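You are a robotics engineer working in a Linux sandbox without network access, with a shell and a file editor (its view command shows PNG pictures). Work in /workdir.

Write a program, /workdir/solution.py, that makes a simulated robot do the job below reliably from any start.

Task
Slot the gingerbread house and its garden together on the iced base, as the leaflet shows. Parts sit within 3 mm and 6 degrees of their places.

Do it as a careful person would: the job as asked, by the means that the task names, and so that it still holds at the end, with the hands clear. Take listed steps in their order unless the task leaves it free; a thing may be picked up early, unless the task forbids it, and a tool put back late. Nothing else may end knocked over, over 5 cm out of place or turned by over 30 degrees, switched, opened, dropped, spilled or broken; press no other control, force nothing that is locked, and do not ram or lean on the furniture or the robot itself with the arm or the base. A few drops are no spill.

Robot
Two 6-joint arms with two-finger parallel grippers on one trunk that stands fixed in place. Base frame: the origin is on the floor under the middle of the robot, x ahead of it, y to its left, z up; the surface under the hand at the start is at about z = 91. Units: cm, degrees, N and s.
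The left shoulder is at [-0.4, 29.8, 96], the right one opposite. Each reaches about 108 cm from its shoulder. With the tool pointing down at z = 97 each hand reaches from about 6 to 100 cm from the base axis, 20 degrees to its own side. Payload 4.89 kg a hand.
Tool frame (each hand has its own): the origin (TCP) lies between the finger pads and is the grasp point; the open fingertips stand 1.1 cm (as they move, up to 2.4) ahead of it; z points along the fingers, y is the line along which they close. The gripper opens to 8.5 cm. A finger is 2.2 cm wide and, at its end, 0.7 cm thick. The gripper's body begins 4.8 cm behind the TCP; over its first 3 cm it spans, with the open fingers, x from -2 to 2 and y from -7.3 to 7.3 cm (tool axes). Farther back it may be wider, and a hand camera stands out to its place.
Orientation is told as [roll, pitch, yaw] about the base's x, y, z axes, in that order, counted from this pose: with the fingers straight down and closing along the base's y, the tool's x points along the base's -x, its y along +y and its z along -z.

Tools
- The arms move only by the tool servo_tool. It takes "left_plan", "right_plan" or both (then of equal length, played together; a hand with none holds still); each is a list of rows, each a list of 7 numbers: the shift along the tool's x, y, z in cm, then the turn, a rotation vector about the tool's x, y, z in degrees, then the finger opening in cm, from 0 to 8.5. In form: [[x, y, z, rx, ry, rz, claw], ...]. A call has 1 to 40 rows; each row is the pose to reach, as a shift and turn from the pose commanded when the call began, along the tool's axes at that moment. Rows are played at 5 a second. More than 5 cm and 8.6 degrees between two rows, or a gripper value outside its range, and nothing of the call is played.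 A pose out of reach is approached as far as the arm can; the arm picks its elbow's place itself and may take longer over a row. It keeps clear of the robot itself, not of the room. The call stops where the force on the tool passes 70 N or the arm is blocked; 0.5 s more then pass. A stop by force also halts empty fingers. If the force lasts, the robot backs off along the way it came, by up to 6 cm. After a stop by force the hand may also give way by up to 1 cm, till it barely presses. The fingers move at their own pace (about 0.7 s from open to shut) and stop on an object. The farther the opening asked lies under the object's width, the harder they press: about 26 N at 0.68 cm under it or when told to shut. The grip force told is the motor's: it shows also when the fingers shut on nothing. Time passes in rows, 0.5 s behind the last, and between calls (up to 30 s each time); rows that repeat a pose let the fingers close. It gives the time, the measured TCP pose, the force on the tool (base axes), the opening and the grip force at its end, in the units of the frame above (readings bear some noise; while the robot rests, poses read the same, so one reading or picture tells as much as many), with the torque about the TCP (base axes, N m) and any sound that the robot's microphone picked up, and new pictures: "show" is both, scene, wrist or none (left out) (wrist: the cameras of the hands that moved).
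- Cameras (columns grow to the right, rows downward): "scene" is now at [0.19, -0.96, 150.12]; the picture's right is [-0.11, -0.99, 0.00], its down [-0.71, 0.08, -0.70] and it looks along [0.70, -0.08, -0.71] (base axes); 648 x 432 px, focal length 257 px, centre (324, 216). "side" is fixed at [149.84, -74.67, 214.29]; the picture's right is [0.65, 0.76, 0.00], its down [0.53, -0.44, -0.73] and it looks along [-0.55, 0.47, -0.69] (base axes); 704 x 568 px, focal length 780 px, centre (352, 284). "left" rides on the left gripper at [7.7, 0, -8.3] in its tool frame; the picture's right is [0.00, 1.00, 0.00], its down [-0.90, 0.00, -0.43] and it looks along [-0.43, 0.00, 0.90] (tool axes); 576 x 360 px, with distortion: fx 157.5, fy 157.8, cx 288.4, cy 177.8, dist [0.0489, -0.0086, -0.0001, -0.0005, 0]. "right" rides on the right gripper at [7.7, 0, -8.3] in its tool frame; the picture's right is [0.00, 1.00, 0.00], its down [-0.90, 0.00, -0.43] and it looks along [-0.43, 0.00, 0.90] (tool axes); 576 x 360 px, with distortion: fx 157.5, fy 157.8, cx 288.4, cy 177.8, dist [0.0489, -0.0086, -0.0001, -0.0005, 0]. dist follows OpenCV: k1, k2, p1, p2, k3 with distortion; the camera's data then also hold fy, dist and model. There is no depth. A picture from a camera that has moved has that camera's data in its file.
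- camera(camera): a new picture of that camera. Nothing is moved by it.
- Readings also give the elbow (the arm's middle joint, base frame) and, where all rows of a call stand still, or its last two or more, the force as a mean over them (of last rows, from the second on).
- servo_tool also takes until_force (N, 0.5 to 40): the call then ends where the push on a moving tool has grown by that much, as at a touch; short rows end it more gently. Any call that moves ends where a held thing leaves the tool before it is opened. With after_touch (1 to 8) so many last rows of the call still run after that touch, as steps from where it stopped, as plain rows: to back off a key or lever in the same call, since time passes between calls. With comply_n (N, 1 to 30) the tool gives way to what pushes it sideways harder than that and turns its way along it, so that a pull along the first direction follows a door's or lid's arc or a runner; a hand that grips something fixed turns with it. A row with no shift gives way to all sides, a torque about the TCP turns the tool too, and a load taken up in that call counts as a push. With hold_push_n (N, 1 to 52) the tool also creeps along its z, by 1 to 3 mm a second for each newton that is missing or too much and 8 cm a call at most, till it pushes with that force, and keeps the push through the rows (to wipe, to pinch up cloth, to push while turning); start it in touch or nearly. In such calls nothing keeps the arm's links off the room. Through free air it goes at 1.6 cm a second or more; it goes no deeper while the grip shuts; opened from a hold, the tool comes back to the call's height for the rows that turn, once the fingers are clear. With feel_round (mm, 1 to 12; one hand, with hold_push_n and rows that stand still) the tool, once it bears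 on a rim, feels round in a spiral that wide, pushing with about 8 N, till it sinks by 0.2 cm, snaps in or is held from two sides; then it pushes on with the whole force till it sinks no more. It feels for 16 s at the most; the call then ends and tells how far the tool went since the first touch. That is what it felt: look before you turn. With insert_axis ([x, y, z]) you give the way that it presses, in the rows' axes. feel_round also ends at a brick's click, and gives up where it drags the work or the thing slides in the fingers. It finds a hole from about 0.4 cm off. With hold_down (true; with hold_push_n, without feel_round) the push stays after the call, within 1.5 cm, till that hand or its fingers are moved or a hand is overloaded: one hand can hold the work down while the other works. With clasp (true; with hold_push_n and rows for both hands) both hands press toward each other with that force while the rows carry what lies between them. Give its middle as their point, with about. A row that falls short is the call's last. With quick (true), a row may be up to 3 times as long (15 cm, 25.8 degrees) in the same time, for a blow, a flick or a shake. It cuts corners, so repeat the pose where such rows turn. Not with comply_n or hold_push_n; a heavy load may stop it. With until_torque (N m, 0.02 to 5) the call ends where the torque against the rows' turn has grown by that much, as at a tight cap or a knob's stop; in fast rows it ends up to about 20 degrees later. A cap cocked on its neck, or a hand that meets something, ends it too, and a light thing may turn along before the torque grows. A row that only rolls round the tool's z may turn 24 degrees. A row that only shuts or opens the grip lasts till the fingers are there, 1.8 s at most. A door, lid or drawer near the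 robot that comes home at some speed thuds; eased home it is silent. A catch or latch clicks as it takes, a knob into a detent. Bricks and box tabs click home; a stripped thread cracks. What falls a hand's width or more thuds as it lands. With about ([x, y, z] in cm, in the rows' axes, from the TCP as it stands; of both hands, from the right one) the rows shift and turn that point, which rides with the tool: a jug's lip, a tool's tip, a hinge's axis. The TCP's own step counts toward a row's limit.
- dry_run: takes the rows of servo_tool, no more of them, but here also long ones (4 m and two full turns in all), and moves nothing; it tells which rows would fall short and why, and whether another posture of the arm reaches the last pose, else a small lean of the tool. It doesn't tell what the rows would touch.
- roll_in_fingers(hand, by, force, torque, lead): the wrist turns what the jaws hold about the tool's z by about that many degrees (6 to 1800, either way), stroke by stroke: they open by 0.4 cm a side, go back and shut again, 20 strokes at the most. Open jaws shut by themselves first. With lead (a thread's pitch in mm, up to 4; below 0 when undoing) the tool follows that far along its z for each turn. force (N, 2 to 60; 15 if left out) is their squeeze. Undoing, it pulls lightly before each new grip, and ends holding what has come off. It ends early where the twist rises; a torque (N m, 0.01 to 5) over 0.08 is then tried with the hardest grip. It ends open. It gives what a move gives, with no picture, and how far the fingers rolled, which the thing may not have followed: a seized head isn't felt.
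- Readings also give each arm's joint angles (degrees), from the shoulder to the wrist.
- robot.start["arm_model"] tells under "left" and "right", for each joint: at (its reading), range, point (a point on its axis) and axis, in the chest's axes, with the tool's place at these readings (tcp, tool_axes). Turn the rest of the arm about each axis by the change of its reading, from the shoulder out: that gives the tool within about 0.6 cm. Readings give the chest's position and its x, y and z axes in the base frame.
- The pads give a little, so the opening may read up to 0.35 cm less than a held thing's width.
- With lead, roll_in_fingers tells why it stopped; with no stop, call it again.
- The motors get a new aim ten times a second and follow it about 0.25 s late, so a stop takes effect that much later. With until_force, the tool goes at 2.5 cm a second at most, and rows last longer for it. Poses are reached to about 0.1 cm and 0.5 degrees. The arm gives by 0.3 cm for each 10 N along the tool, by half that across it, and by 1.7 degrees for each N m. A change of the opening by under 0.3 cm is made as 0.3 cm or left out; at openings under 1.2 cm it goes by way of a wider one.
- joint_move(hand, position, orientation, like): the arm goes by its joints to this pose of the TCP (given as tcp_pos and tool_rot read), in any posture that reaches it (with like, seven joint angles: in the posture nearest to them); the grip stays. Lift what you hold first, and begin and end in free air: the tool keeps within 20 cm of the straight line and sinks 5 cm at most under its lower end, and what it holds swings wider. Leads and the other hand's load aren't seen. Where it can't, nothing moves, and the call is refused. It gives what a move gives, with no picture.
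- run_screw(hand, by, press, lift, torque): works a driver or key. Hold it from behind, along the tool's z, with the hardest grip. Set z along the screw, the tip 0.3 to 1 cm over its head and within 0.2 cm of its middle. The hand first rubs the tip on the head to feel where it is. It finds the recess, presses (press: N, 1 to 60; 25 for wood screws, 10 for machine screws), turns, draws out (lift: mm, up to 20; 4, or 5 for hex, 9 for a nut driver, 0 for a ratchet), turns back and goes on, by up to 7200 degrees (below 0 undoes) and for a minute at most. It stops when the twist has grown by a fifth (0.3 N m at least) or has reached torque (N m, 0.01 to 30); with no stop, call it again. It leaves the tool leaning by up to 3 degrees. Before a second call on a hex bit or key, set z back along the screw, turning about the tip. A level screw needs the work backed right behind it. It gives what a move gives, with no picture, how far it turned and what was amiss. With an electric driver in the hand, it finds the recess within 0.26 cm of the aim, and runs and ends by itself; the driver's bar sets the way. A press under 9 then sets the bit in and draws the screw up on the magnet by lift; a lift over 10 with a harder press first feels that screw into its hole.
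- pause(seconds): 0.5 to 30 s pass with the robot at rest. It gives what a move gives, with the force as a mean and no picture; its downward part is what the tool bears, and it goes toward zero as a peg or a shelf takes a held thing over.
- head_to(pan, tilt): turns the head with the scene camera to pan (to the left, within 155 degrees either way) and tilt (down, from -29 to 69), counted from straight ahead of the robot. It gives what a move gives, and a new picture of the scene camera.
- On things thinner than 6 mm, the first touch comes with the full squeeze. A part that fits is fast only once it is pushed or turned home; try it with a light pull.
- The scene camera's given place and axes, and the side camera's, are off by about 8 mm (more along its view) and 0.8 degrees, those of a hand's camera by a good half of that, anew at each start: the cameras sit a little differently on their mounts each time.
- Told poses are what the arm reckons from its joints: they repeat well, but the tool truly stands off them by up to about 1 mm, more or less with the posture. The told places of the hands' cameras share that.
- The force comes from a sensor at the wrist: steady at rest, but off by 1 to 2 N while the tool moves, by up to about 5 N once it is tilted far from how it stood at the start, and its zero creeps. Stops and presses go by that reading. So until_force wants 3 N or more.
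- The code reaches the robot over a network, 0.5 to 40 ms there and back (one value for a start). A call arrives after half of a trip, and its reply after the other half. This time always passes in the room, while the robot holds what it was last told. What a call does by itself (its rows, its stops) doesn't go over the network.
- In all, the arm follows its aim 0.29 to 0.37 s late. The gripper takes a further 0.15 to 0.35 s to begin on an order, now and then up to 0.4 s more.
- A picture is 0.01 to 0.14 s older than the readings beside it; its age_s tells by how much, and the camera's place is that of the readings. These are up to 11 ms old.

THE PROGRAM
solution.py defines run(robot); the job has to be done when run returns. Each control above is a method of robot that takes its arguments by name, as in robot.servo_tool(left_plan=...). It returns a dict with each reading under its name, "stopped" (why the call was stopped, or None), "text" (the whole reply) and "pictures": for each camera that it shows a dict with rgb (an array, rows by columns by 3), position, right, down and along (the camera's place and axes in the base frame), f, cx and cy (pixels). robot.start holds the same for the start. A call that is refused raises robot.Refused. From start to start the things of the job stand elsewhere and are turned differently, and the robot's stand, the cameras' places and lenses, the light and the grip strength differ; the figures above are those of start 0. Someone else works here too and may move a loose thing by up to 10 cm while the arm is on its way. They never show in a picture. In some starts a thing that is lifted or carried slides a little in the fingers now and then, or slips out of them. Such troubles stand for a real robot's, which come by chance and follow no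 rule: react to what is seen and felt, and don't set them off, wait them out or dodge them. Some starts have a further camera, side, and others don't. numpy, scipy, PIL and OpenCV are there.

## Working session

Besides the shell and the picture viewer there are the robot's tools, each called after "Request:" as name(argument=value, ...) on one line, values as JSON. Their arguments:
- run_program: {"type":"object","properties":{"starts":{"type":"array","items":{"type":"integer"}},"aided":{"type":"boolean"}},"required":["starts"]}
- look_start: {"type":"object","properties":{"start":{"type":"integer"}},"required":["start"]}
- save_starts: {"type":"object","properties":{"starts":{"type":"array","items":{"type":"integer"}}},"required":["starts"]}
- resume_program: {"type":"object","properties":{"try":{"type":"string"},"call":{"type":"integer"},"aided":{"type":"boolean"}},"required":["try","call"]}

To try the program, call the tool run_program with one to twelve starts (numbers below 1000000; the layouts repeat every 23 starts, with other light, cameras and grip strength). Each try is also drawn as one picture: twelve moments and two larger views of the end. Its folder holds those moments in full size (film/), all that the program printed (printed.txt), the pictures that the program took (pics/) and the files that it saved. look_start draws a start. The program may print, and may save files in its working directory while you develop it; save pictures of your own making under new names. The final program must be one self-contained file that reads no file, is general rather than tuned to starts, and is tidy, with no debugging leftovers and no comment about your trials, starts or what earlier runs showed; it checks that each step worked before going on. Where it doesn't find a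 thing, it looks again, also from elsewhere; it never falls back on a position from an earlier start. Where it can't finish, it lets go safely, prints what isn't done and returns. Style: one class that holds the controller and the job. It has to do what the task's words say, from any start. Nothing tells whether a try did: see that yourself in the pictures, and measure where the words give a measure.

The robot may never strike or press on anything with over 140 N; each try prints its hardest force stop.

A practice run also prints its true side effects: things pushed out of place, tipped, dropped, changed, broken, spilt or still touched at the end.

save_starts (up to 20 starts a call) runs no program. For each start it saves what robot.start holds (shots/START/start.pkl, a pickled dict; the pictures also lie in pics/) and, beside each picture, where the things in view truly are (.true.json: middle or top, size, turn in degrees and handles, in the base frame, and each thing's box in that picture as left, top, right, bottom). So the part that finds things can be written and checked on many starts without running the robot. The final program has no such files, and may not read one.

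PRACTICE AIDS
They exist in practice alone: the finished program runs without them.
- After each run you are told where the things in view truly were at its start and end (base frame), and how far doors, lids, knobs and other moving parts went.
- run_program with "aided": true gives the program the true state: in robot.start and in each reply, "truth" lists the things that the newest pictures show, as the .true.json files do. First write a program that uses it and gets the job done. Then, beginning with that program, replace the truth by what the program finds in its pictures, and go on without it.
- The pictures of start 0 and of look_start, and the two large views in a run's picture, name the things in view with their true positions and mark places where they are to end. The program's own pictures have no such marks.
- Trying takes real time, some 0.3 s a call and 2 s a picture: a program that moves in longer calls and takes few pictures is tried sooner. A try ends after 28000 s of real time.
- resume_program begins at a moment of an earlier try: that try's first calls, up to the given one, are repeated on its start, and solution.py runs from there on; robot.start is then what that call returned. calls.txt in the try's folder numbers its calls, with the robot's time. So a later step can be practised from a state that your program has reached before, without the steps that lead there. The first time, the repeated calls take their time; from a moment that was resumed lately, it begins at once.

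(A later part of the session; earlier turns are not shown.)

View /workdir/pics/w.png

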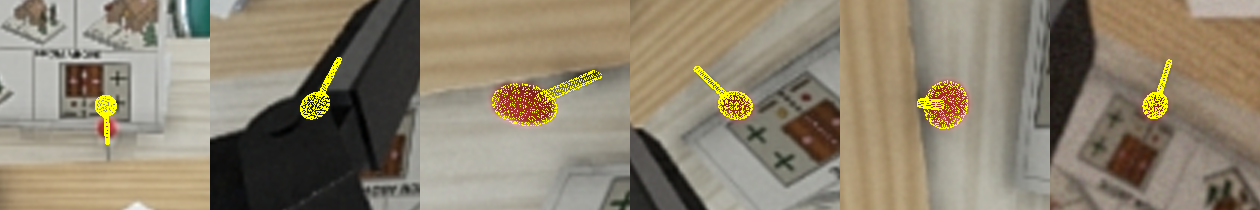

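```bash
cd /workdir; ls; wc -l src/*.py; cat t59.py
```

```text
ba.npy
ba.py
cal010.pkl
dev.py
e1.py
e10.py
e11.py
e12.py
e13.py
e14.py
e15.py
e16.py
e17.py
e18.py
e2.py
e3.py
e4.py
e5.py
e6.py
e7.py
e8.py
e9.py
ed.py
leaf.pkl
lg
lgs
lib0.py
log.txt
mk
mkr
mks
mont.py
pics
runs
sb.py
shots
solution.py
src
src_029
src_036
start0
sv.py
sw.py
t1.py
t10.py
t11.py
t12.py
t13.py
t14.py
t15.py
t16.py
t17.py
t18.py
t19.py
t2.py
t20.py
t21.py
t22.py
t23.py
t24.py
t25.py
t26.py
t27.py
t28.py
t29.py
t3.py
t30.py
t31.py
t32.py
t33.py
t34.py
t35.py
t36.py
t37.py
t38.py
t39.py
t4.py
t40.py
t41.py
t42.py
t43.py
t44.py
t45.py
t46.py
t47.py
t48.py
t49.py
t5.py
t50.py
t51.py
t52.py
t53.py
t54.py
t55.py
t56.py
t57.py
t58.py
t59.py
t6.py
t7.py
t8.py
t9.py
tri
util.py
   450 src/a_model.py
   805 src/b2_job.py
   696 src/b_job.py
     4 src/c_run.py
   100 src/z_debug.py
    21 src/z_drop.py
    14 src/z_lolli.py
     4 src/z_only.py
  2094 total
from dev import *
import re
L=open('runs/040_start23/log.txt').read()
ids=[int(x) for x in re.findall(r'scan#(\d+) red lollipop',L)]
ball=np.array([81.2,6.4,96.2]); ims=[]
for i in ids[:5]:
    b,v,s=snap('040_start23',i,'before'); print(i,len(v))
    if len(v) in (1,3): continue
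    b.put('red lollipop',pose(ball))
    for x,maps,mask in b.sights(v,['red lollipop']):
        seen=carry(inv(b.pose_of(x.camera,x)),ball[None]); px=project(x.lens,seen)
        print(x.camera,b.pose_of(x.camera,x)[:3,3],px,unit(seen)[0,2],sample(mask,px[None]),sample(maps['red'],px[None]),sample(x.image,px[None]))
        if unit(seen)[0,2]>.42 and len(ims)<6: ims.append(around(b,x,['red lollipop'],ball,70,3,1.2,wire=True))
    break
cv2.imwrite('pics/w.png',np.hstack(ims))
```

```bash
cd /workdir; cat src/b_job.py
```

```text
# ---------------------------------------------------------------- the job

# Where each part stands in its rack, in the frame of the board that carries both racks.
RACKED = {
    "wall 1": (0, -9, 0.3), "wall 2": (0, -4.5, 0.3),
    "door gable": (0, 0, 1.5), "window gable": (0, 4.5, 1.5),
    "fence 1": (50, -3.2, 1.5), "fence 2": (60, -3.2, 1.5),
    "lower tree half 1": (50, 1, 1.5), "lower tree half 2": (60, 1, 1.5),
    "pointed tree half 1": (50, 5.2, 0.3), "pointed tree half 2": (60, 5.2, 0.3),
    "candy stick": (55, -12.4, 1.4)}
LOOSE = ("roof 1", "roof 2", "red lollipop", "yellow lollipop")

# The leaflet's steps in their order: where each part ends, in the frame of the base.
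CROSSWISE = (0, 0, 90)
HOLE_DEPTH = 1.2
PLACES = {
    "window gable": pose((-4.5, 8.5, 0)), "door gable": pose((-4.5, -0.5, 0)),
    "wall 1": pose((-9.5, 4, 0), CROSSWISE), "wall 2": pose((0.5, 4, 0), CROSSWISE),
    "roof 1": pose((-8.22, 4, 8.75), (0, -45, 0)),
    "roof 2": pose((-0.78, 4, 8.75), (0, 45, 0)) @ HALF_TURN,
    "candy stick": pose((-4.5, 4, 12.75), CROSSWISE),
    "lower tree half 1": pose((9.5, 5.5, 0)), "lower tree half 2": pose((9.5, -4.5, 0)),
    "pointed tree half 1": pose((9.5, 5.5, 0), CROSSWISE),
    "pointed tree half 2": pose((9.5, -4.5, 0), CROSSWISE),
    "red lollipop": pose((-8.5, -5.5, STICK - HOLE_DEPTH)),
    "yellow lollipop": pose((-0.5, -5.5, STICK - HOLE_DEPTH)),
    "fence 1": pose((-10.1, -9.2, 0)), "fence 2": pose((1.1, -9.2, 0))}

# The plates that a part slots onto, and the height at which its slots catch them.
SUPPORTS = {"wall 1": ("door gable", "window gable"), "wall 2": ("door gable", "window gable"),
            "pointed tree half 1": ("lower tree half 1",),
            "pointed tree half 2": ("lower tree half 2",)}
CATCH = {"wall": 3.0, "pointed tree half": 3.8}
UNCOVERED = ("candy stick", "pointed tree half", "red lollipop", "yellow lollipop", "fence")
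ON_RIDGE = ("roof", "candy stick")  # nothing but friction keeps these from moving along it

# pinch: the height at which the fingers take the part, foot: that of its lowest end,
# entry: how far over its place it first may touch, width: what lies between the pads,
# opening: that of the fingers as they come and go.
Handling = namedtuple("Handling", "pinch foot entry width opening")
HANDLING = {
    "window gable": Handling(9.3, -1.2, 1.2, 0.8, 2.0),
    "door gable": Handling(9.3, -1.2, 1.2, 0.8, 2.0),
    "wall": Handling(4.7, 0, 7.4, 0.8, 2.0),
    "roof": Handling(1.6, 0, 0.9, 2.05, 3.6),
    "candy stick": Handling(0.68, 0, 0.6, 1.2, 2.4),
    "lower tree half": Handling(6.5, -1.2, 1.2, 0.8, 2.0),
    "pointed tree half": Handling(8.72, 0, 7.5, 0.8, 1.8),
    "red lollipop": Handling(0, -STICK, HOLE_DEPTH, 2.15, 3.6),
    "yellow lollipop": Handling(0, -STICK, HOLE_DEPTH, 2.15, 3.6),
    "fence": Handling(2.0, -1.2, 1.2, 0.8, 1.8)}


def by_faces(*spots):
    """Holds on a plate's faces at these x and z, the fingers pointing so far from its z axis."""
    return [((x, 0, z), pose(turn=(0, -turn, 0))[:3, 2], Y, 0.8, 2) for x, z, turn in spots]


# Other ways to take a part, the best first, for when it lies so that the usual one is barred. Each gives
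# where the finger tips end, the way that they point, the line along which they close, the width between
# them and their opening.
GABLE_HOLDS = [((6.75, 0.15, 4.25), Y, X, 2.55, 2.8),
               *by_faces((3.2, 6.6, 135), (6.2, 2.3, 90), (5.9, 1.4, 45), (3, 1, 0))]
TREE_HOLDS = [((0, 0.2, 3.9), Y, X, 5.2, 6.4), ((0, 0.2, 1.3), Y, X, 6.4, 7.4), ((0, 0.2, 6.3), Y, X, 3.7, 4.8),
              *by_faces((0.9, 2.2, 90), (1.1, 2.3, 45), (0.7, 3.9, 120), (0, 1.5, 0))]
STICK_HOLDS = [(0.3 * way - 2.7 * UP, way, np.cross(way, UP), 0.65, 1.4)
               for way in (pose(turn=(0, 0, turn))[:3, 0] for turn in range(0, 91, 15))]
MAKESHIFTS = {
    "window gable": GABLE_HOLDS, "door gable": [((4.75, 0.2, 2.6), Y, X, 6.5, 7.6), *GABLE_HOLDS],
    "wall": [*[((x, 0.2, 3), Y, UP, 6, 7) for x in (3.4, 5.7, 1.7, 0)], ((5.68, 0.15, 1.3), Y, X, 1.45, 1.7),
             *by_faces((4.8, 4.4, 90), (2.7, 1.4, 0), (0, 1.4, 0), (2.7, 1.8, 40), (3.3, 4.5, 170))],
    "fence": [((0, 0.2, 1.4), Y, X, 6, 7), ((0.6, 0.2, 1.05), Y, UP, 4.5, 5.5),
              *by_faces((1.7, 1.2, 90), (1.4, 0.9, 45), (0, 0.3, 0))],
    "roof": [((-3.3, 0, 0), X, UP, 0.8, 2), ((0, -4.9, 0), Y, UP, 0.8, 2)], "candy stick": [],
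    "lower tree half": TREE_HOLDS, "pointed tree half": TREE_HOLDS,
    "red lollipop": STICK_HOLDS, "yellow lollipop": STICK_HOLDS}

# hold: the tool's pose in the part's frame.
Grasp = namedtuple("Grasp", "hand hold width opening makeshift")

TABLE_FRONT, TABLE_MIDDLE, TABLE_REACH = 30, (62, 3), (36, 62)
MEETING_POINTS = list(product((45, 57, 69), (-24, -12, 0, 12, 24), (108, 116)))
SKY = directions_all_round(160)[88:]
WAYS_OUT = [(0, 4), (0, 8), (9, 0), (0, 13), (8, 8), (0, 19), (20, 0), (0, 26), (16, 14)]
DETOURS = np.array([(15, 0, 0, 0, 0, 0), (0, 15, 0, 15, 0, 0), (0, 0, 15, 15, 0, 0)])
JOINT_WEIGHTS = np.array([1, 1, 0.7, 0.4, 0.4, 0.2])
AT_REST = (-23, 0, 62, 62, 90, 0)
FULL_GAP = 8.5
APPROACH, LIFT, HOVER, STROKE = 4.5, 3.2, 3.0, 3.4
TOUCH, SEATED = 3.5, 0.35
ATTEMPTS = 8
SQUEEZES, LIGHT_GRIP = (0.2, 0.26, 0.33, 0.4, 0.5), 3.5  # gingerbread keeps a dent from about 7 N on

# Where to try again, along a part and across it, when it has met a rim.
TRIES = np.array([[(0, 0), (0, 1), (0, -1), (1, 0), (-1, 0)],
                  [(0, 0), (0, 2), (0, -2), (2, 0), (-2, 0)],
                  [(0, 0), (1, 1), (-1, -1), (1, -1), (-1, 1)]])


def kind_of(name):
    return name.rstrip(" 12")


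def is_plate(name):
    return HANDLING[kind_of(name)].width < 1


def is_support(name):
    return any(name in supports for supports in SUPPORTS.values())


def tries(name):
    """Where to aim a part, beside its place: rounds of tries."""
    if kind_of(name) in CATCH:
        return TRIES[..., ::-1] * (0.15, 0.1)
    if "roof" in name:
        return TRIES * (0.1, 0.05) + (0.12, 0)  # it slides down to the gables' lips by itself
    return TRIES * (0.11 if "lollipop" in name else (0.14 if is_plate(name) else 0.06, 0.055))


def spread(shift, turn):
    """How far a pose may be off: along its axes, and about them."""
    return np.r_[np.broadcast_to(shift, 3), np.broadcast_to(turn, 3)].astype(float)


IN_SLOT = spread((0.04, 0.05, 0.04), (1.5, 0.2, 0.5))


def yaw_of(matrix):
    return np.degrees(np.arctan2(matrix[1, 0], matrix[0, 0]))


def slanted(azimuth, elevation, distance):
    return carry(pose(turn=(0, 0, azimuth)) @ pose(turn=(0, -elevation, 0)), (distance, 0, 0))


def cheapest_first(choices):
    """Sorts tuples by the cost that each begins with."""
    return sorted(choices, key=lambda choice: choice[0])


def strain(joints):
    """A cost for postures near the arm's limits."""
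    if joints is None:
        return np.inf
    return (max(35 - joints[2], 0) / 8 + max(-15 - joints[0], 0) / 10
            + ((joints[4] - 90) / 50) ** 2 + (joints[5] / 150) ** 6)


class GingerbreadBuilder:
    """Keeps a model of the table, moves the arms through it and builds the house."""

    def __init__(self, robot):
        self.robot = robot
        self.tools, self.gaps, self.grips, self.forces = {}, {}, {}, {}
        self.openings = dict.fromkeys(SIDES, FULL_GAP)
        self.parent, self.local, self.tints = {}, {}, {}
        self.unsure, self.eased, self.finishing = set(), [], False
        self.read(robot.start)
        self.put("table", pose((0, 0, TABLE_TOP)))
        self.put("mast", SAME)
        for hand in SIDES:
            self.put(hand + " camera", self.told_pose(robot.start["pictures"][hand]), hand)

    # ------------------------------------------------------------ the model of the table

    def put(self, name, world_pose, parent=None):
        """Notes where a thing is; from now on it rides with its parent."""
        self.local[name] = inv(self.pose_of(parent)) @ world_pose
        self.parent[name] = parent

    def lose(self, name, near):
        """Notes that a part is loose, on whatever there is about a point."""
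        middle = np.r_[near[:2], self.top_at([near], name) + 1.5]
        self.put(name, pose(middle - self.middle_of(name)) @ self.pose_of(name))
        self.unsure.add(name)

    def forget(self, name):
        self.local.pop(name, None)
        self.parent.pop(name, None)

    def pose_of(self, name, view=None):
        """A thing's pose in the robot's base frame, now or when a view was taken."""
        if name is None:
            return SAME
        if name in SIDES:
            return (view or self).tools[name]
        return self.pose_of(self.parent[name], view) @ self.local[name]

    def middle_of(self, name):
        return carry(self.pose_of(name), np.mean(bounds_of(self.pieces_of(name)), axis=0))

    def pieces_of(self, name, view=None):
        if name in SIDES:
            return gripper(round((view or self).gaps[name], 1))
        if "roof" in name and self.parent[name] in SIDES:
            return gripped_roof(round(yaw_of(inv(self.local[name])) / 5) * 5,
                                round(self.grips[self.parent[name]]))
        return SHAPES.get(kind_of(name), [])

    def riders(self, name):
        return [n for n, parent in self.parent.items() if parent == name and self.pieces_of(n)]

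    def load_of(self, hand):
        """Points all over what a hand holds, in its tool frame."""
        return [carry(self.local[name], p.points[::2])
                for name in self.riders(hand) for p in self.pieces_of(name)]

    def top_at(self, points, *without):
        """The heights of whatever is uppermost at these places on the table, the hands aside."""
        origins = np.array(points) * (1, 1, 0) + 112 * UP
        runs, _ = self.cast(origins, np.tile(-UP, (len(origins), 1)), without=(*SIDES, *without))
        return np.maximum(112 - runs, TABLE_TOP)

    def clearance(self, hand, joints, gap, limit, ignore=(), load=(), other_joints=None):
        """How near the arm, and the points of a load (tool frame), come to anything else."""
        tool, arm = arm_at(hand, joints)
        other_tool, other_arm = arm_at(
            other(hand), self.joints[other(hand)] if other_joints is None else other_joints)
        balls = np.vstack([gripper_points(round(gap, 1)), *[np.c_[p, np.zeros(len(p))] for p in load]])
        points = np.vstack([carry(tool, balls[:, :3]), arm[:, :3]])
        radii = np.r_[balls[:, 3], arm[:, 3]]
        for name in [*self.local, other(hand)]:
            if name not in ignore and self.parent.get(name) != hand and self.pieces_of(name):
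                at = other_tool if name in SIDES else self.pose_of(name)
                limit = distance_to(self.pieces_of(name), carry(inv(at), points), radii, limit)
        return min(limit, (cdist(points, other_arm[:, :3]).min(1) - radii).min() - ARM_RADIUS - 2)

    # ------------------------------------------------------------ moving

    def read(self, reply):
        self.joints = {hand: np.delete(reply[hand + "_joint angles"], 2) for hand in SIDES}
        for hand in SIDES:
            turn = Rotation.from_euler("xyz", reply[hand + "_tool_rot"], degrees=True)
            self.tools[hand] = pose(reply[hand + "_tcp_pos"],
                                    turn.as_rotvec(degrees=True)) @ FINGERS_DOWN
            self.gaps[hand], self.grips[hand] = reply[hand + "_finger_gap"], reply[hand + "_grip_force"]
            self.forces[hand] = np.array(reply.get(hand + "_mean force")
                                         or reply[hand + "_contact_force"])

    def play(self, hand, rows, **options):
        """Plays rows of six numbers with the opening that the hand is to have."""
        plan = [[*map(float, row), float(self.openings[hand])] for row in rows]
        try:
            reply = self.robot.servo_tool(**{hand + "_plan": plan}, **options)
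        except self.robot.Refused as refusal:
            return {"stopped": str(refusal)}
        self.read(reply)
        return reply

    def set_fingers(self, hand, opening):
        if opening != self.openings[hand]:
            self.openings[hand] = opening
            self.play(hand, np.zeros((6, 6)))

    def glide(self, hand, goal, pace=0.4, touch=None):
        """Moves the tool straight to the goal, so far a row; tells whether nothing stopped it."""
        for _ in range(6):
            move = numbers_of(inv(self.tools[hand]) @ goal)
            count = int(max(norm(move[:3]) / pace, norm(move[3:]) / 3)) + 1
            rows = [np.round(move * k / count / STEPS) * STEPS for k in range(1, min(count, 38) + 1)]
            if self.play(hand, rows + rows[-1:] * 2, **({"until_force": touch} if touch else {}))["stopped"]:
                return False
            if count <= 38:
                return True
        return False

    def shift(self, hand, by, pace=0.4, touch=None):
        return self.glide(hand, pose(by) @ self.tools[hand], pace, touch)

    @staticmethod
    def leg(hand, start, end):
        """Joint angles from start to end, one set for each row, setting off and ending gently."""
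        tools = [arm_at(hand, joints)[0] for joints in np.linspace(start, end, 9)]
        steps = np.array([numbers_of(inv(a) @ b) for a, b in zip(tools, tools[1:])])
        rows = 8 * max(norm(steps[:, :3], axis=1).max() / 4.2, norm(steps[:, 3:], axis=1).max() / 7.4,
                       np.abs(end - start).max() / 8 / 9)
        count = int(rows * np.pi / 2) + 2
        return [start + (end - start) * (1 - np.cos(np.pi * k / count)) / 2
                for k in range(1, count + 1)]

    @staticmethod
    def withdrawn(hand, tool, back, rise):
        """Joint angles for the tool so far back and higher; if need be drawn in, or else leaning."""
        inward = unit((shoulder_of(hand) - tool[:3, 3]) * (1, 1, 0))
        tool = pose(rise * UP) @ tool @ pose((0, 0, -back))
        axis = np.cross(UP, inward) @ tool[:3, :3]
        for tools in ((pose(way * inward) @ tool for way in range(0, back + rise + 1, 2)),
                      (tool @ pose(turn=lean * axis) for lean in range(0, 31, 5))):
            postures = (joints_for(hand, tool) for tool in tools)
            yield from islice((joints for joints in postures if joints is not None), 1)

    def route(self, hand, goal):
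        """Rows of joint angles that lead to the goal clear of everything, or None."""
        start, first, last = self.tools[hand], self.joints[hand], joints_for(hand, goal)
        if last is None:
            return None
        load = self.load_of(hand)
        gap = self.gaps[hand] if load else self.openings[hand]
        ends = [(tool[:3, 3], self.clearance(hand, joints, gap, 1.5, load=load))
                for tool, joints in ((start, first), (goal, last))]
        stops = [joints for tool in (start, goal) for way in WAYS_OUT
                 for joints in self.withdrawn(hand, tool, *way)]
        stops = np.array([first, last, *np.unique(stops, axis=0)])
        chance = np.random.default_rng(0)
< truncated lines 308-446 >
...    points = np.vstack([p.points for p in pieces])
        camera = self.pose_of(view.camera, view)
        to_camera = inv(camera) @ self.pose_of(name, view)
        seen = carry(to_camera, points)
        rays = unit(seen)
        across = unit(np.cross(rays, np.vstack([p.directions for p in pieces]) @ to_camera[:3, :3].T))
        pixels = project(view.lens, seen)
        keep = np.flatnonzero((rays[:, 2] > 0.42) & np.all(pixels > reach + 3, axis=1)
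                              & np.all(pixels < np.array(view.image.shape[1::-1]) - reach - 4, axis=1))

        def either_side(width):
            turned = np.vstack([unit(rays[keep] + sign * width * across[keep]) for sign in (-1, 1)])
            runs, colours = self.cast(camera[:3, 3], turned @ camera[:3, :3].T, view)
            return runs.reshape(2, -1).min(0), colours.reshape(2, -1).T

        runs, colours = either_side(1e-4)
        shows = ((np.abs(runs - norm(seen[keep], axis=1)) < 0.15) & (colours[:, 0] != colours[:, 1])
                 & np.all(colours != COLOUR_NUMBER["unknown"], axis=1))
        keep, colours = keep[shows], colours[shows]
        single = np.unique((pixels[keep] / 1.5).round(), axis=0, return_index=True)[1]
        keep, colours = keep[single], colours[single]
        lone = np.all(either_side(1.6 / view.lens["f"])[1] == colours, axis=1)
        keep, colours = keep[lone], colours[lone]
        if not len(keep):
            return None
        along = project(view.lens, seen[keep] + 0.01 * np.cross(across[keep], rays[keep])) - pixels[keep]
        normals = unit(along[:, ::-1] * (1, -1))
        aside = project(view.lens, seen[keep] + 0.01 * across[keep]) - pixels[keep]
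        normals *= np.sign((normals * aside).sum(1))[:, None]
        offsets, found = find_edges(view.image, pixels[keep], normals, colours, reach)
        outward = np.where(colours[:, 0] == pieces[0].colour, 1, -1) * ("lollipop" in name)
        return SimpleNamespace(name=name, view=view, points=points[keep][found], count=len(keep),
                               normals=normals[found], outward=outward[found],
                               pixels=(pixels[keep] + offsets[:, None] * normals)[found])

    def edge_errors(self, edges):
        """How far the edges lie off, in pixels. A ball may look a little larger or smaller."""
        view = edges.view
        to_camera = inv(self.pose_of(view.camera, view)) @ self.pose_of(edges.name, view)
        errors = ((project(view.lens, carry(to_camera, edges.points)) - edges.pixels)
                  * edges.normals).sum(1)
        swelling = np.clip(errors, -1.5, 1.5) @ edges.outward / (len(errors) + 4)
        return errors - swelling * edges.outward

    def pair_edges(self, names, views, reach):
        return [edges for name in names for view in views if (edges := self.edges(name, view, reach))]

    def match(self, names, views):
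        """The share of the things' edges that show where the model has them."""
        pairs = self.pair_edges(names, views, 2)
        return (sum((np.abs(self.edge_errors(edges)) < 0.8).sum() for edges in pairs)
                / max(sum(edges.count for edges in pairs), 15))

    def choose_pose(self, name, choices, views):
        """Gives a thing that one of some poses (on its parent) that matches best; tells how well."""
        shares = []
        for self.local[name] in choices:
            shares.append(self.match([name], views))
        self.local[name] = choices[np.argmax(shares)]
        return max(shares)

    def fit(self, spreads, views, reach=4, seen=None):
        """Adjusts the poses of things, each by about its spread, till their edges match the views.

        What rides with a hand is adjusted along the tool's axes, all else along its own.
        """
        before = {name: self.local[name] for name in spreads}
        numbers = np.zeros(6 * len(spreads))

        def errors(trial):
            for name, six in zip(spreads, trial.reshape(-1, 6)):
                in_hand = self.parent[name] in SIDES
                self.local[name] = step(six) @ before[name] if in_hand else before[name] @ step(six)
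            return np.concatenate([self.edge_errors(edges) for edges in pairs])

        for width in [r for r in (12, 7, 4) if r <= reach] + [2.5, 2]:
            pairs = self.pair_edges(seen or spreads, views, width)
            if pairs:
                numbers = solve(errors, np.concatenate(list(spreads.values())), numbers)
                errors(numbers)

    # ------------------------------------------------------------ finding by colours

    def note_tint(self, view):
        """Takes a camera's colour cast from the base, which is white."""
        to_camera = inv(self.pose_of(view.camera, view)) @ self.pose_of("base")
        points = np.array(list(product(range(-12, 13, 2), range(-8, 9, 2), [0])))
        white = np.median(sample(view.image, project(view.lens, carry(to_camera, points))[None])[0], axis=0)
        self.tints[view.camera] = (white + 1) / (white.mean() + 1)

    def probes(self, name, members):
        """Points in and round a thing (its own frame) that should show a colour, or should not."""
        inside, outside = {}, {}
        flat = Y if name in PLACES and is_plate(name) else UP
        for member in members:
            at = inv(self.pose_of(name)) @ self.pose_of(member)
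            for p in self.pieces_of(member):
                colour, spokes = list(COLOURS)[p.colour], p.points - p.centre
                if colour not in ("wood", "shade", "stick", "paper", "unknown"):
                    inside.setdefault(colour, []).append(carry(at, p.centre + 0.7 * spokes))
                    if member == name and colour != "white" and name != "leaflet":
                        around = p.points + 0.8 * unit(spokes * (1 - flat))
                        outside.setdefault(colour, []).extend(
                            point for point in around[:, None]
                            if len(self.pieces_of(name)) < 3
                            or distance_to(self.pieces_of(name), point, np.zeros(1), 1) > 0.3)
        probes = []
        for groups, weight in ((inside, 1), (outside, -0.7)):
            for colour, points in groups.items():
                points = np.vstack(points)
                points = points[np.random.default_rng(0).permutation(len(points))[:60]]
                probes.append((colour, points, weight / len(points) / len(inside)))
        return probes

    def unexplained(self, view, members):
        """A mask of the pixels that show neither a hand nor a part other than these."""
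        mask = np.ones(view.image.shape[:2], np.float32)
        for name in [*SIDES, *{*PLACES, "leaflet"}.intersection(self.local).difference(members)]:
            to_camera = inv(self.pose_of(view.camera, view)) @ self.pose_of(name, view)
            for p in self.pieces_of(name, view):
                seen = carry(to_camera, np.vstack([p.corners, p.points]))
                seen = seen[unit(seen)[:, 2] > 0.3]
                if len(seen) and norm(carry(to_camera, p.centre)) > 3:
                    outline = cv2.convexHull(project(view.lens, seen).round().astype(np.int32))
                    cv2.fillConvexPoly(mask, outline, 0)
        return cv2.erode(mask, np.ones((3, 3)))

    def sights(self, views, members):
        return [(view, colour_maps(view.image / self.tints.get(view.camera, 1)),
                 self.unexplained(view, members)) for view in views]

    def scan(self, name, views, around, extent, heights, yaws, attitude=SAME):
        """Tries a thing all over an area and leaves it where its colours fit best; gives that fit."""
        cell = 0.4
        self.put(name, SAME)
        members = self.riders(name) + ([] if name == "board" else [name])
        probes = [(colour, carry(attitude, points), weight)
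                  for colour, points, weight in self.probes(name, members)]
        border = int(max(norm(points[:, :2], axis=1).max() for _, points, _ in probes) / cell) + 2
        counts = (np.broadcast_to(extent, 2) / cell).astype(int)
        grid = np.stack(np.meshgrid(*[centre + cell * np.arange(-n - border, n + border + 1)
                                      for centre, n in zip(around[:2], counts)], indexing="ij"), -1)
        rows, columns = 2 * counts + 1
        places = grid[border:-border, border:-border].reshape(-1, 2)
        sights = self.sights(views, members)

        @lru_cache(maxsize=None)
        def layer(colour, z):
            total, weight = np.zeros(grid.shape[:2], np.float32), 0.15 * np.sqrt(len(views))
            for view, maps, mask in sights:
                seen = carry(inv(self.pose_of(view.camera, view)),
                             np.dstack([grid, np.full(grid.shape[:2], z)]))
                pixels = project(view.lens, seen)
                shows = (unit(seen)[..., 2] > 0.42) * sample(mask, pixels)
                total, weight = total + shows * sample(maps[colour], pixels), weight + shows
            return total / (weight + 1e-6)

        best = (-np.inf,)
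        for height, yaw in product(heights, yaws):
            score = np.zeros((rows, columns), np.float32)
            for colour, points, weight in probes:
                for x, y, z in carry(pose((0, 0, height), (0, 0, yaw)), points):
                    i, j = border + round(x / cell), border + round(y / cell)
                    score += weight * layer(colour, round(z * 2) / 2)[i:i + rows, j:j + columns]
            if score.max() > best[0]:
                best = score.max(), pose((*places[score.argmax()], height), (0, 0, yaw))
        self.put(name, best[1] @ attitude)
        return best[0]

    def tumble(self, name, views, doubt):
        """Tries a part in many poses about the one it has, and leaves it in the one that fits best.

        The doubt tells how far it may be off, along its parent's axes and about them. Gives how well
        the part's colour fits there.
        """
        chance, centre = np.random.default_rng(0), np.mean(bounds_of(self.pieces_of(name)), axis=0)
        probes, sights = self.probes(name, [name]), self.sights(views, [name])
        parent = self.pose_of(self.parent[name])

        def scores(turns, middles):
            total = np.zeros(len(turns))
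            for colour, points, weight in probes:
                points = middles[:, None] + (points - centre) @ turns.transpose(0, 2, 1)
                total -= (weight > 0) * ramp((points @ parent[2, :3]).min(1) + parent[2, 3], TABLE_TOP, 0) * 20
                for view, maps, mask in sights:
                    to_camera = inv(self.pose_of(view.camera, view)) @ self.pose_of(self.parent[name], view)
                    pixels = project(view.lens, carry(to_camera, points))
                    shown = np.where(mask > 0, maps[colour], 0.3).astype(np.float32)
                    total += weight * sample(shown, pixels).sum(1) / len(views)
            return total

        def varied(turns, middles, count, size):
            moves = chance.normal(size=(len(turns), count, 6)) * size * (np.arange(count) > 0)[:, None]
            turning = Rotation.from_rotvec(moves[..., 3:].reshape(-1, 3), degrees=True).as_matrix()
            return turning @ np.repeat(turns, count, 0), (middles[:, None] + moves[..., :3]).reshape(-1, 3)

        turns, middles = self.local[name][None, :3, :3], carry(self.local[name], [centre])
        starts, (turns, middles) = [self.local[name]], varied(turns, middles, 12000, doubt)
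        if self.parent[name] is None:
            middles[1::2, 2] = self.top_at(middles[1::2], name) + 0.4 + np.abs(chance.normal(0, 2, 6000))
        for round_, scale in enumerate(np.geomspace(2, 0.1, 24)):
            keep = np.argsort(-scores(turns, middles))[:max(int(600 * 0.8 ** round_), 40)]
            count = 2400 // len(keep)
            turns, middles = varied(turns[keep], middles[keep], count, scale * np.minimum(doubt, spread(1, 12)))
            best = scores(turns, middles).reshape(-1, count).argmax(1) + count * np.arange(len(keep))
            turns, middles = turns[best], middles[best]
        for k in np.argsort(-scores(turns, middles)):
            start = from_axes(middles[k], turns[k][:, 2], turns[k][:, 1]) @ pose(-centre)
            if all(norm((start - earlier) * (4, 4, 4, 1)) > 0.8 for earlier in starts):
                starts.append(start)
        found = []
        for self.local[name] in starts[:8]:
            self.fit({name: np.minimum(doubt, spread(0.5, 5))}, views, 7)
            score = scores(self.local[name][None, :3, :3], carry(self.local[name], [centre]))[0]
            found.append((-score - self.match([name], views), score, self.local[name]))
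        _, score, self.local[name] = cheapest_first(found)[0]
        return score

    def stick_scores(self, name, view, ways):
        """How well the view shows a lollipop's stick, were it to point along each of the ways."""
        camera = self.pose_of(view.camera, view)
        to_camera = inv(camera) @ self.pose_of(name, view)
        seen = carry(to_camera, -ways[:, None] * np.linspace(1.5, STICK - 0.2, 15)[:, None])
        aside = unit(np.cross(seen, to_camera[:3, 3]))
        pixels = project(view.lens, seen[..., None, :] + ACROSS_STICK[:, None] * aside[..., None, :])
        profiles = np.log(sample(view.image, pixels.reshape(len(ways), -1, 2)) / self.tints[view.camera] + 6)
        likeness = stick_likeness(profiles.reshape(len(ways), 5, 3, -1, 3).mean(2))
        middles = seen[:, 1::3].reshape(-1, 3)
        runs, colours = self.cast(camera[:3, 3], unit(middles) @ camera[:3, :3].T, view, [name])
        shows = ((runs > norm(middles, axis=1) - 0.2) & (colours != COLOUR_NUMBER["hole"])
                 & (norm(np.cross(unit(middles), to_camera[:3, 3]), axis=1) > 1.4))
        return (likeness * shows.reshape(-1, 5)).mean(1)

    def find_stick(self, name, views, doubt):
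        """Turns a lollipop about its ball, by about so much, to where the views show its stick.

        Gives how well they show it: 1 for each view that shows all of it plainly.
        """
        ways = np.vstack([UP, directions_all_round(5000)])
        ways = ways[ways[:, 2] >= np.cos(np.radians(min(4 * doubt, 180)))]
        nudges = np.array(list(product(range(-5, 6), range(-5, 6), [0])))
        for spacing in (0.012, 0.003, 0):
            scores = sum(self.stick_scores(name, view, ways) for view in views)
            if self.parent[name] is None:  # the stick rests on something
                points = carry(self.local[name], np.vstack([-way * ways for way in (2.5, 4, STICK)]))
                scores -= ramp((points[:, 2] - self.top_at(points, name)).reshape(3, -1).min(0), 0.8, 1.8)
            best = np.argmax(scores - 0.1 * np.log1p((np.degrees(np.arccos(ways[:, 2])) / doubt) ** 2))
            turn = turn_onto(UP, ways[best])
            ways = unit(carry(turn, UP + spacing * nudges))
        self.local[name] = self.local[name] @ turn
        return scores[best]
```

```bash
cd /workdir; sed -n 305,448p src/b_job.py
```

```text
                 for joints in self.withdrawn(hand, tool, *way)]
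        stops = np.array([first, last, *np.unique(stops, axis=0)])
        chance = np.random.default_rng(0)
        detours = [chance.choice(stops, (40, 2)).mean(1) + chance.normal(size=(40, 3)) @ DETOURS,
                   chance.choice(stops, 30) + chance.normal(size=(30, 3)) @ DETOURS / 3]
        stops = np.vstack([stops, np.clip(np.vstack(detours), *JOINT_RANGE.T)])
        lengths = cdist(stops * JOINT_WEIGHTS, stops * JOINT_WEIGHTS) + 8

        def is_clear(joints):
            tcp = arm_at(hand, joints)[0][:3, 3]
            needs = [(norm(tcp - at), room - 0.1) for at, room in ends]
            need = min(2.5, *(max(room, min(room, 0) + 0.12 * way) for way, room in needs))
            return self.clearance(hand, joints, gap, need, load=load) >= need

        @lru_cache(maxsize=None)
        def is_open(a, b):
            way = norm(arm_at(hand, stops[a])[0][:3, 3] - arm_at(hand, stops[b])[0][:3, 3])
            count = int(max(way / 1.5, np.abs(stops[a] - stops[b]).max() / 6)) + 2
            return all(map(is_clear, chance.permutation(np.linspace(stops[a], stops[b], count + 1))))

        for attempt in range(250):
            if attempt == 1:
                lengths[:, [not is_clear(joints) for joints in stops]] = np.inf
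            before = dijkstra(lengths, indices=0, return_predecessors=True)[1]
            path = [1]
            while path[0] > 0:
                path.insert(0, before[path[0]])
            if path[0] < 0:
                break
            legs = list(zip(path, path[1:]))
            closed = next((leg for leg in legs if not is_open(*leg)), None)
            if closed is None:
                return [joints for a, b in legs for joints in self.leg(hand, stops[a], stops[b])] + [last]
            lengths[closed] = np.inf
        return None

    def travel(self, hand, goal):
        """Takes the tool to the goal through free air; tells whether it got there."""
        route = self.route(hand, goal)
        if route is None:
            return False
        tools = [arm_at(hand, joints)[0] for joints in route]
        while tools:
            rows = []
            while tools and len(rows) < 40 and not (rows and norm(rows[-1][3:]) > 140):
                end = tools.pop(0)
                rows.append(numbers_of(inv(self.tools[hand]) @ end))
            stopped = self.play(hand, rows)["stopped"]
            miss = numbers_of(inv(self.tools[hand]) @ end)
            if stopped or norm(miss[:3]) > 0.7 or norm(miss[3:]) > 2:
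                return False
        return True

    def park(self, *hands):
        """Takes these hands, or both, out of the way; one may have to wait for the other."""
        for hand in hands or (*SIDES, *SIDES):
            rest = arm_at(hand, AT_REST)[0]
            if norm(self.tools[hand][:3, 3] - rest[:3, 3]) > 1:
                self.travel(hand, rest)

    def make_way_for(self, hand):
        self.park(other(hand))
        if norm(self.joints[other(hand)] - AT_REST) > 5:
            self.park()

    # ------------------------------------------------------------ taking pictures

    @staticmethod
    def told_pose(picture):
        return from_axes(picture["position"], picture["along"], picture["down"])

    def view_from(self, camera, picture):
        image = picture["rgb"].astype(np.float32)
        return SimpleNamespace(camera=camera + " camera", lens=picture, image=image,
                               tools=dict(self.tools), gaps=dict(self.gaps))

    def snap(self, hand):
        reply = self.play(hand, np.zeros((2, 6)), show="wrist")
        return self.view_from(hand, reply["pictures"][hand])

    def overview(self, pan=0, tilt=42):
        self.park()
        reply = self.robot.head_to(pan=pan, tilt=tilt)
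        self.read(reply)
        self.put("scene camera", self.told_pose(reply["pictures"]["scene"]))
        return self.view_from("scene", reply["pictures"]["scene"])

    def viewpoints(self, hand, point, offsets, roll=None, clear_to=4, postures=()):
        """Tool poses from which the hand sees the point from about one of the offsets, the best first.

        The line of sight has to be free up to `clear_to` from the point. The hand also keeps
        clear of the postures that the other arm is going to take.
        """
        wish = np.r_[self.joints[hand][:5], self.joints[hand][5] if roll is None else roll]
        mount = pose(-self.local[hand + " camera"][:3, 3])
        choices = []
        for offset in np.array(offsets, float):
            ways = np.array([unit(offset), *[way for way in SKY if angle(way, offset) < 55]])
            free = self.cast(point + norm(offset) * ways, -ways, without=[hand])[0] > norm(offset) - clear_to
            for way, farther, turn in product(ways[free], (1, 1.3, 1.7), range(0, 360, 45)):
                tool = (from_axes(point + way * norm(offset) * farther, -way, (0.1, 1, 0))
                        @ pose(turn=(0, 0, turn)) @ mount)
                joints = joints_for(hand, tool)
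                if joints is not None:
                    choices.append((angle(way, offset) / 14 + 5 * farther + strain(joints) / 2
                                    + norm(joints - wish) / 90, joints, tool))
        for _, joints, tool in cheapest_first(choices)[:300]:
            if all(self.clearance(hand, joints, self.openings[hand], 3, other_joints=at) >= 3
                   for at in (None, *postures)):
                yield tool

    def look(self, hand, *sight, **options):
        """A list of one view from one of the viewpoints; empty if there is no way to any."""
        tools = islice(self.viewpoints(hand, *sight, **options), 8)
        return [self.snap(hand)] if any(self.travel(hand, tool) for tool in tools) else []

    def look_round(self, point, azimuths, distance, elevation):
        """Views of the point from several sides, taken by the nearer hand."""
        hand = "left" if point[1] > 0 else "right"
        self.make_way_for(hand)
        return [view for azimuth in azimuths for view in
                self.look(hand, point, [slanted(azimuth, elevation, distance)], clear_to=7)]

    # ------------------------------------------------------------ measuring by edges

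    def cast(self, origins, rays, view=None, without=()):
        """How far rays run in the model, without some things, and the colours that they meet."""
        runs, colours = np.full(len(rays), np.inf), np.full(len(rays), COLOUR_NUMBER["room"])
        for name in (name for name in [*self.local, *SIDES] if name not in without):
            into = inv(self.pose_of(name, view))
            starts, turned = np.broadcast_to(carry(into, origins), rays.shape), rays @ into[:3, :3].T
            for p in self.pieces_of(name, view):
                which, run = hits(p, starts, turned)
                nearer = run < runs[which]
                runs[which[nearer]], colours[which[nearer]] = run[nearer], p.colour
        return runs, colours

    def edges(self, name, view, reach):
        """Pairs the thing's edges, where the model says that they show, with the picture's."""
        reach = max(reach, 4) if "lollipop" in name else reach  # a glossy ball's rim is blurred
        pieces = [p for p in self.pieces_of(name, view) if p.colour not in UNMEASURED]
        points = np.vstack([p.points for p in pieces])
        camera = self.pose_of(view.camera, view)
        to_camera = inv(camera) @ self.pose_of(name, view)
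```

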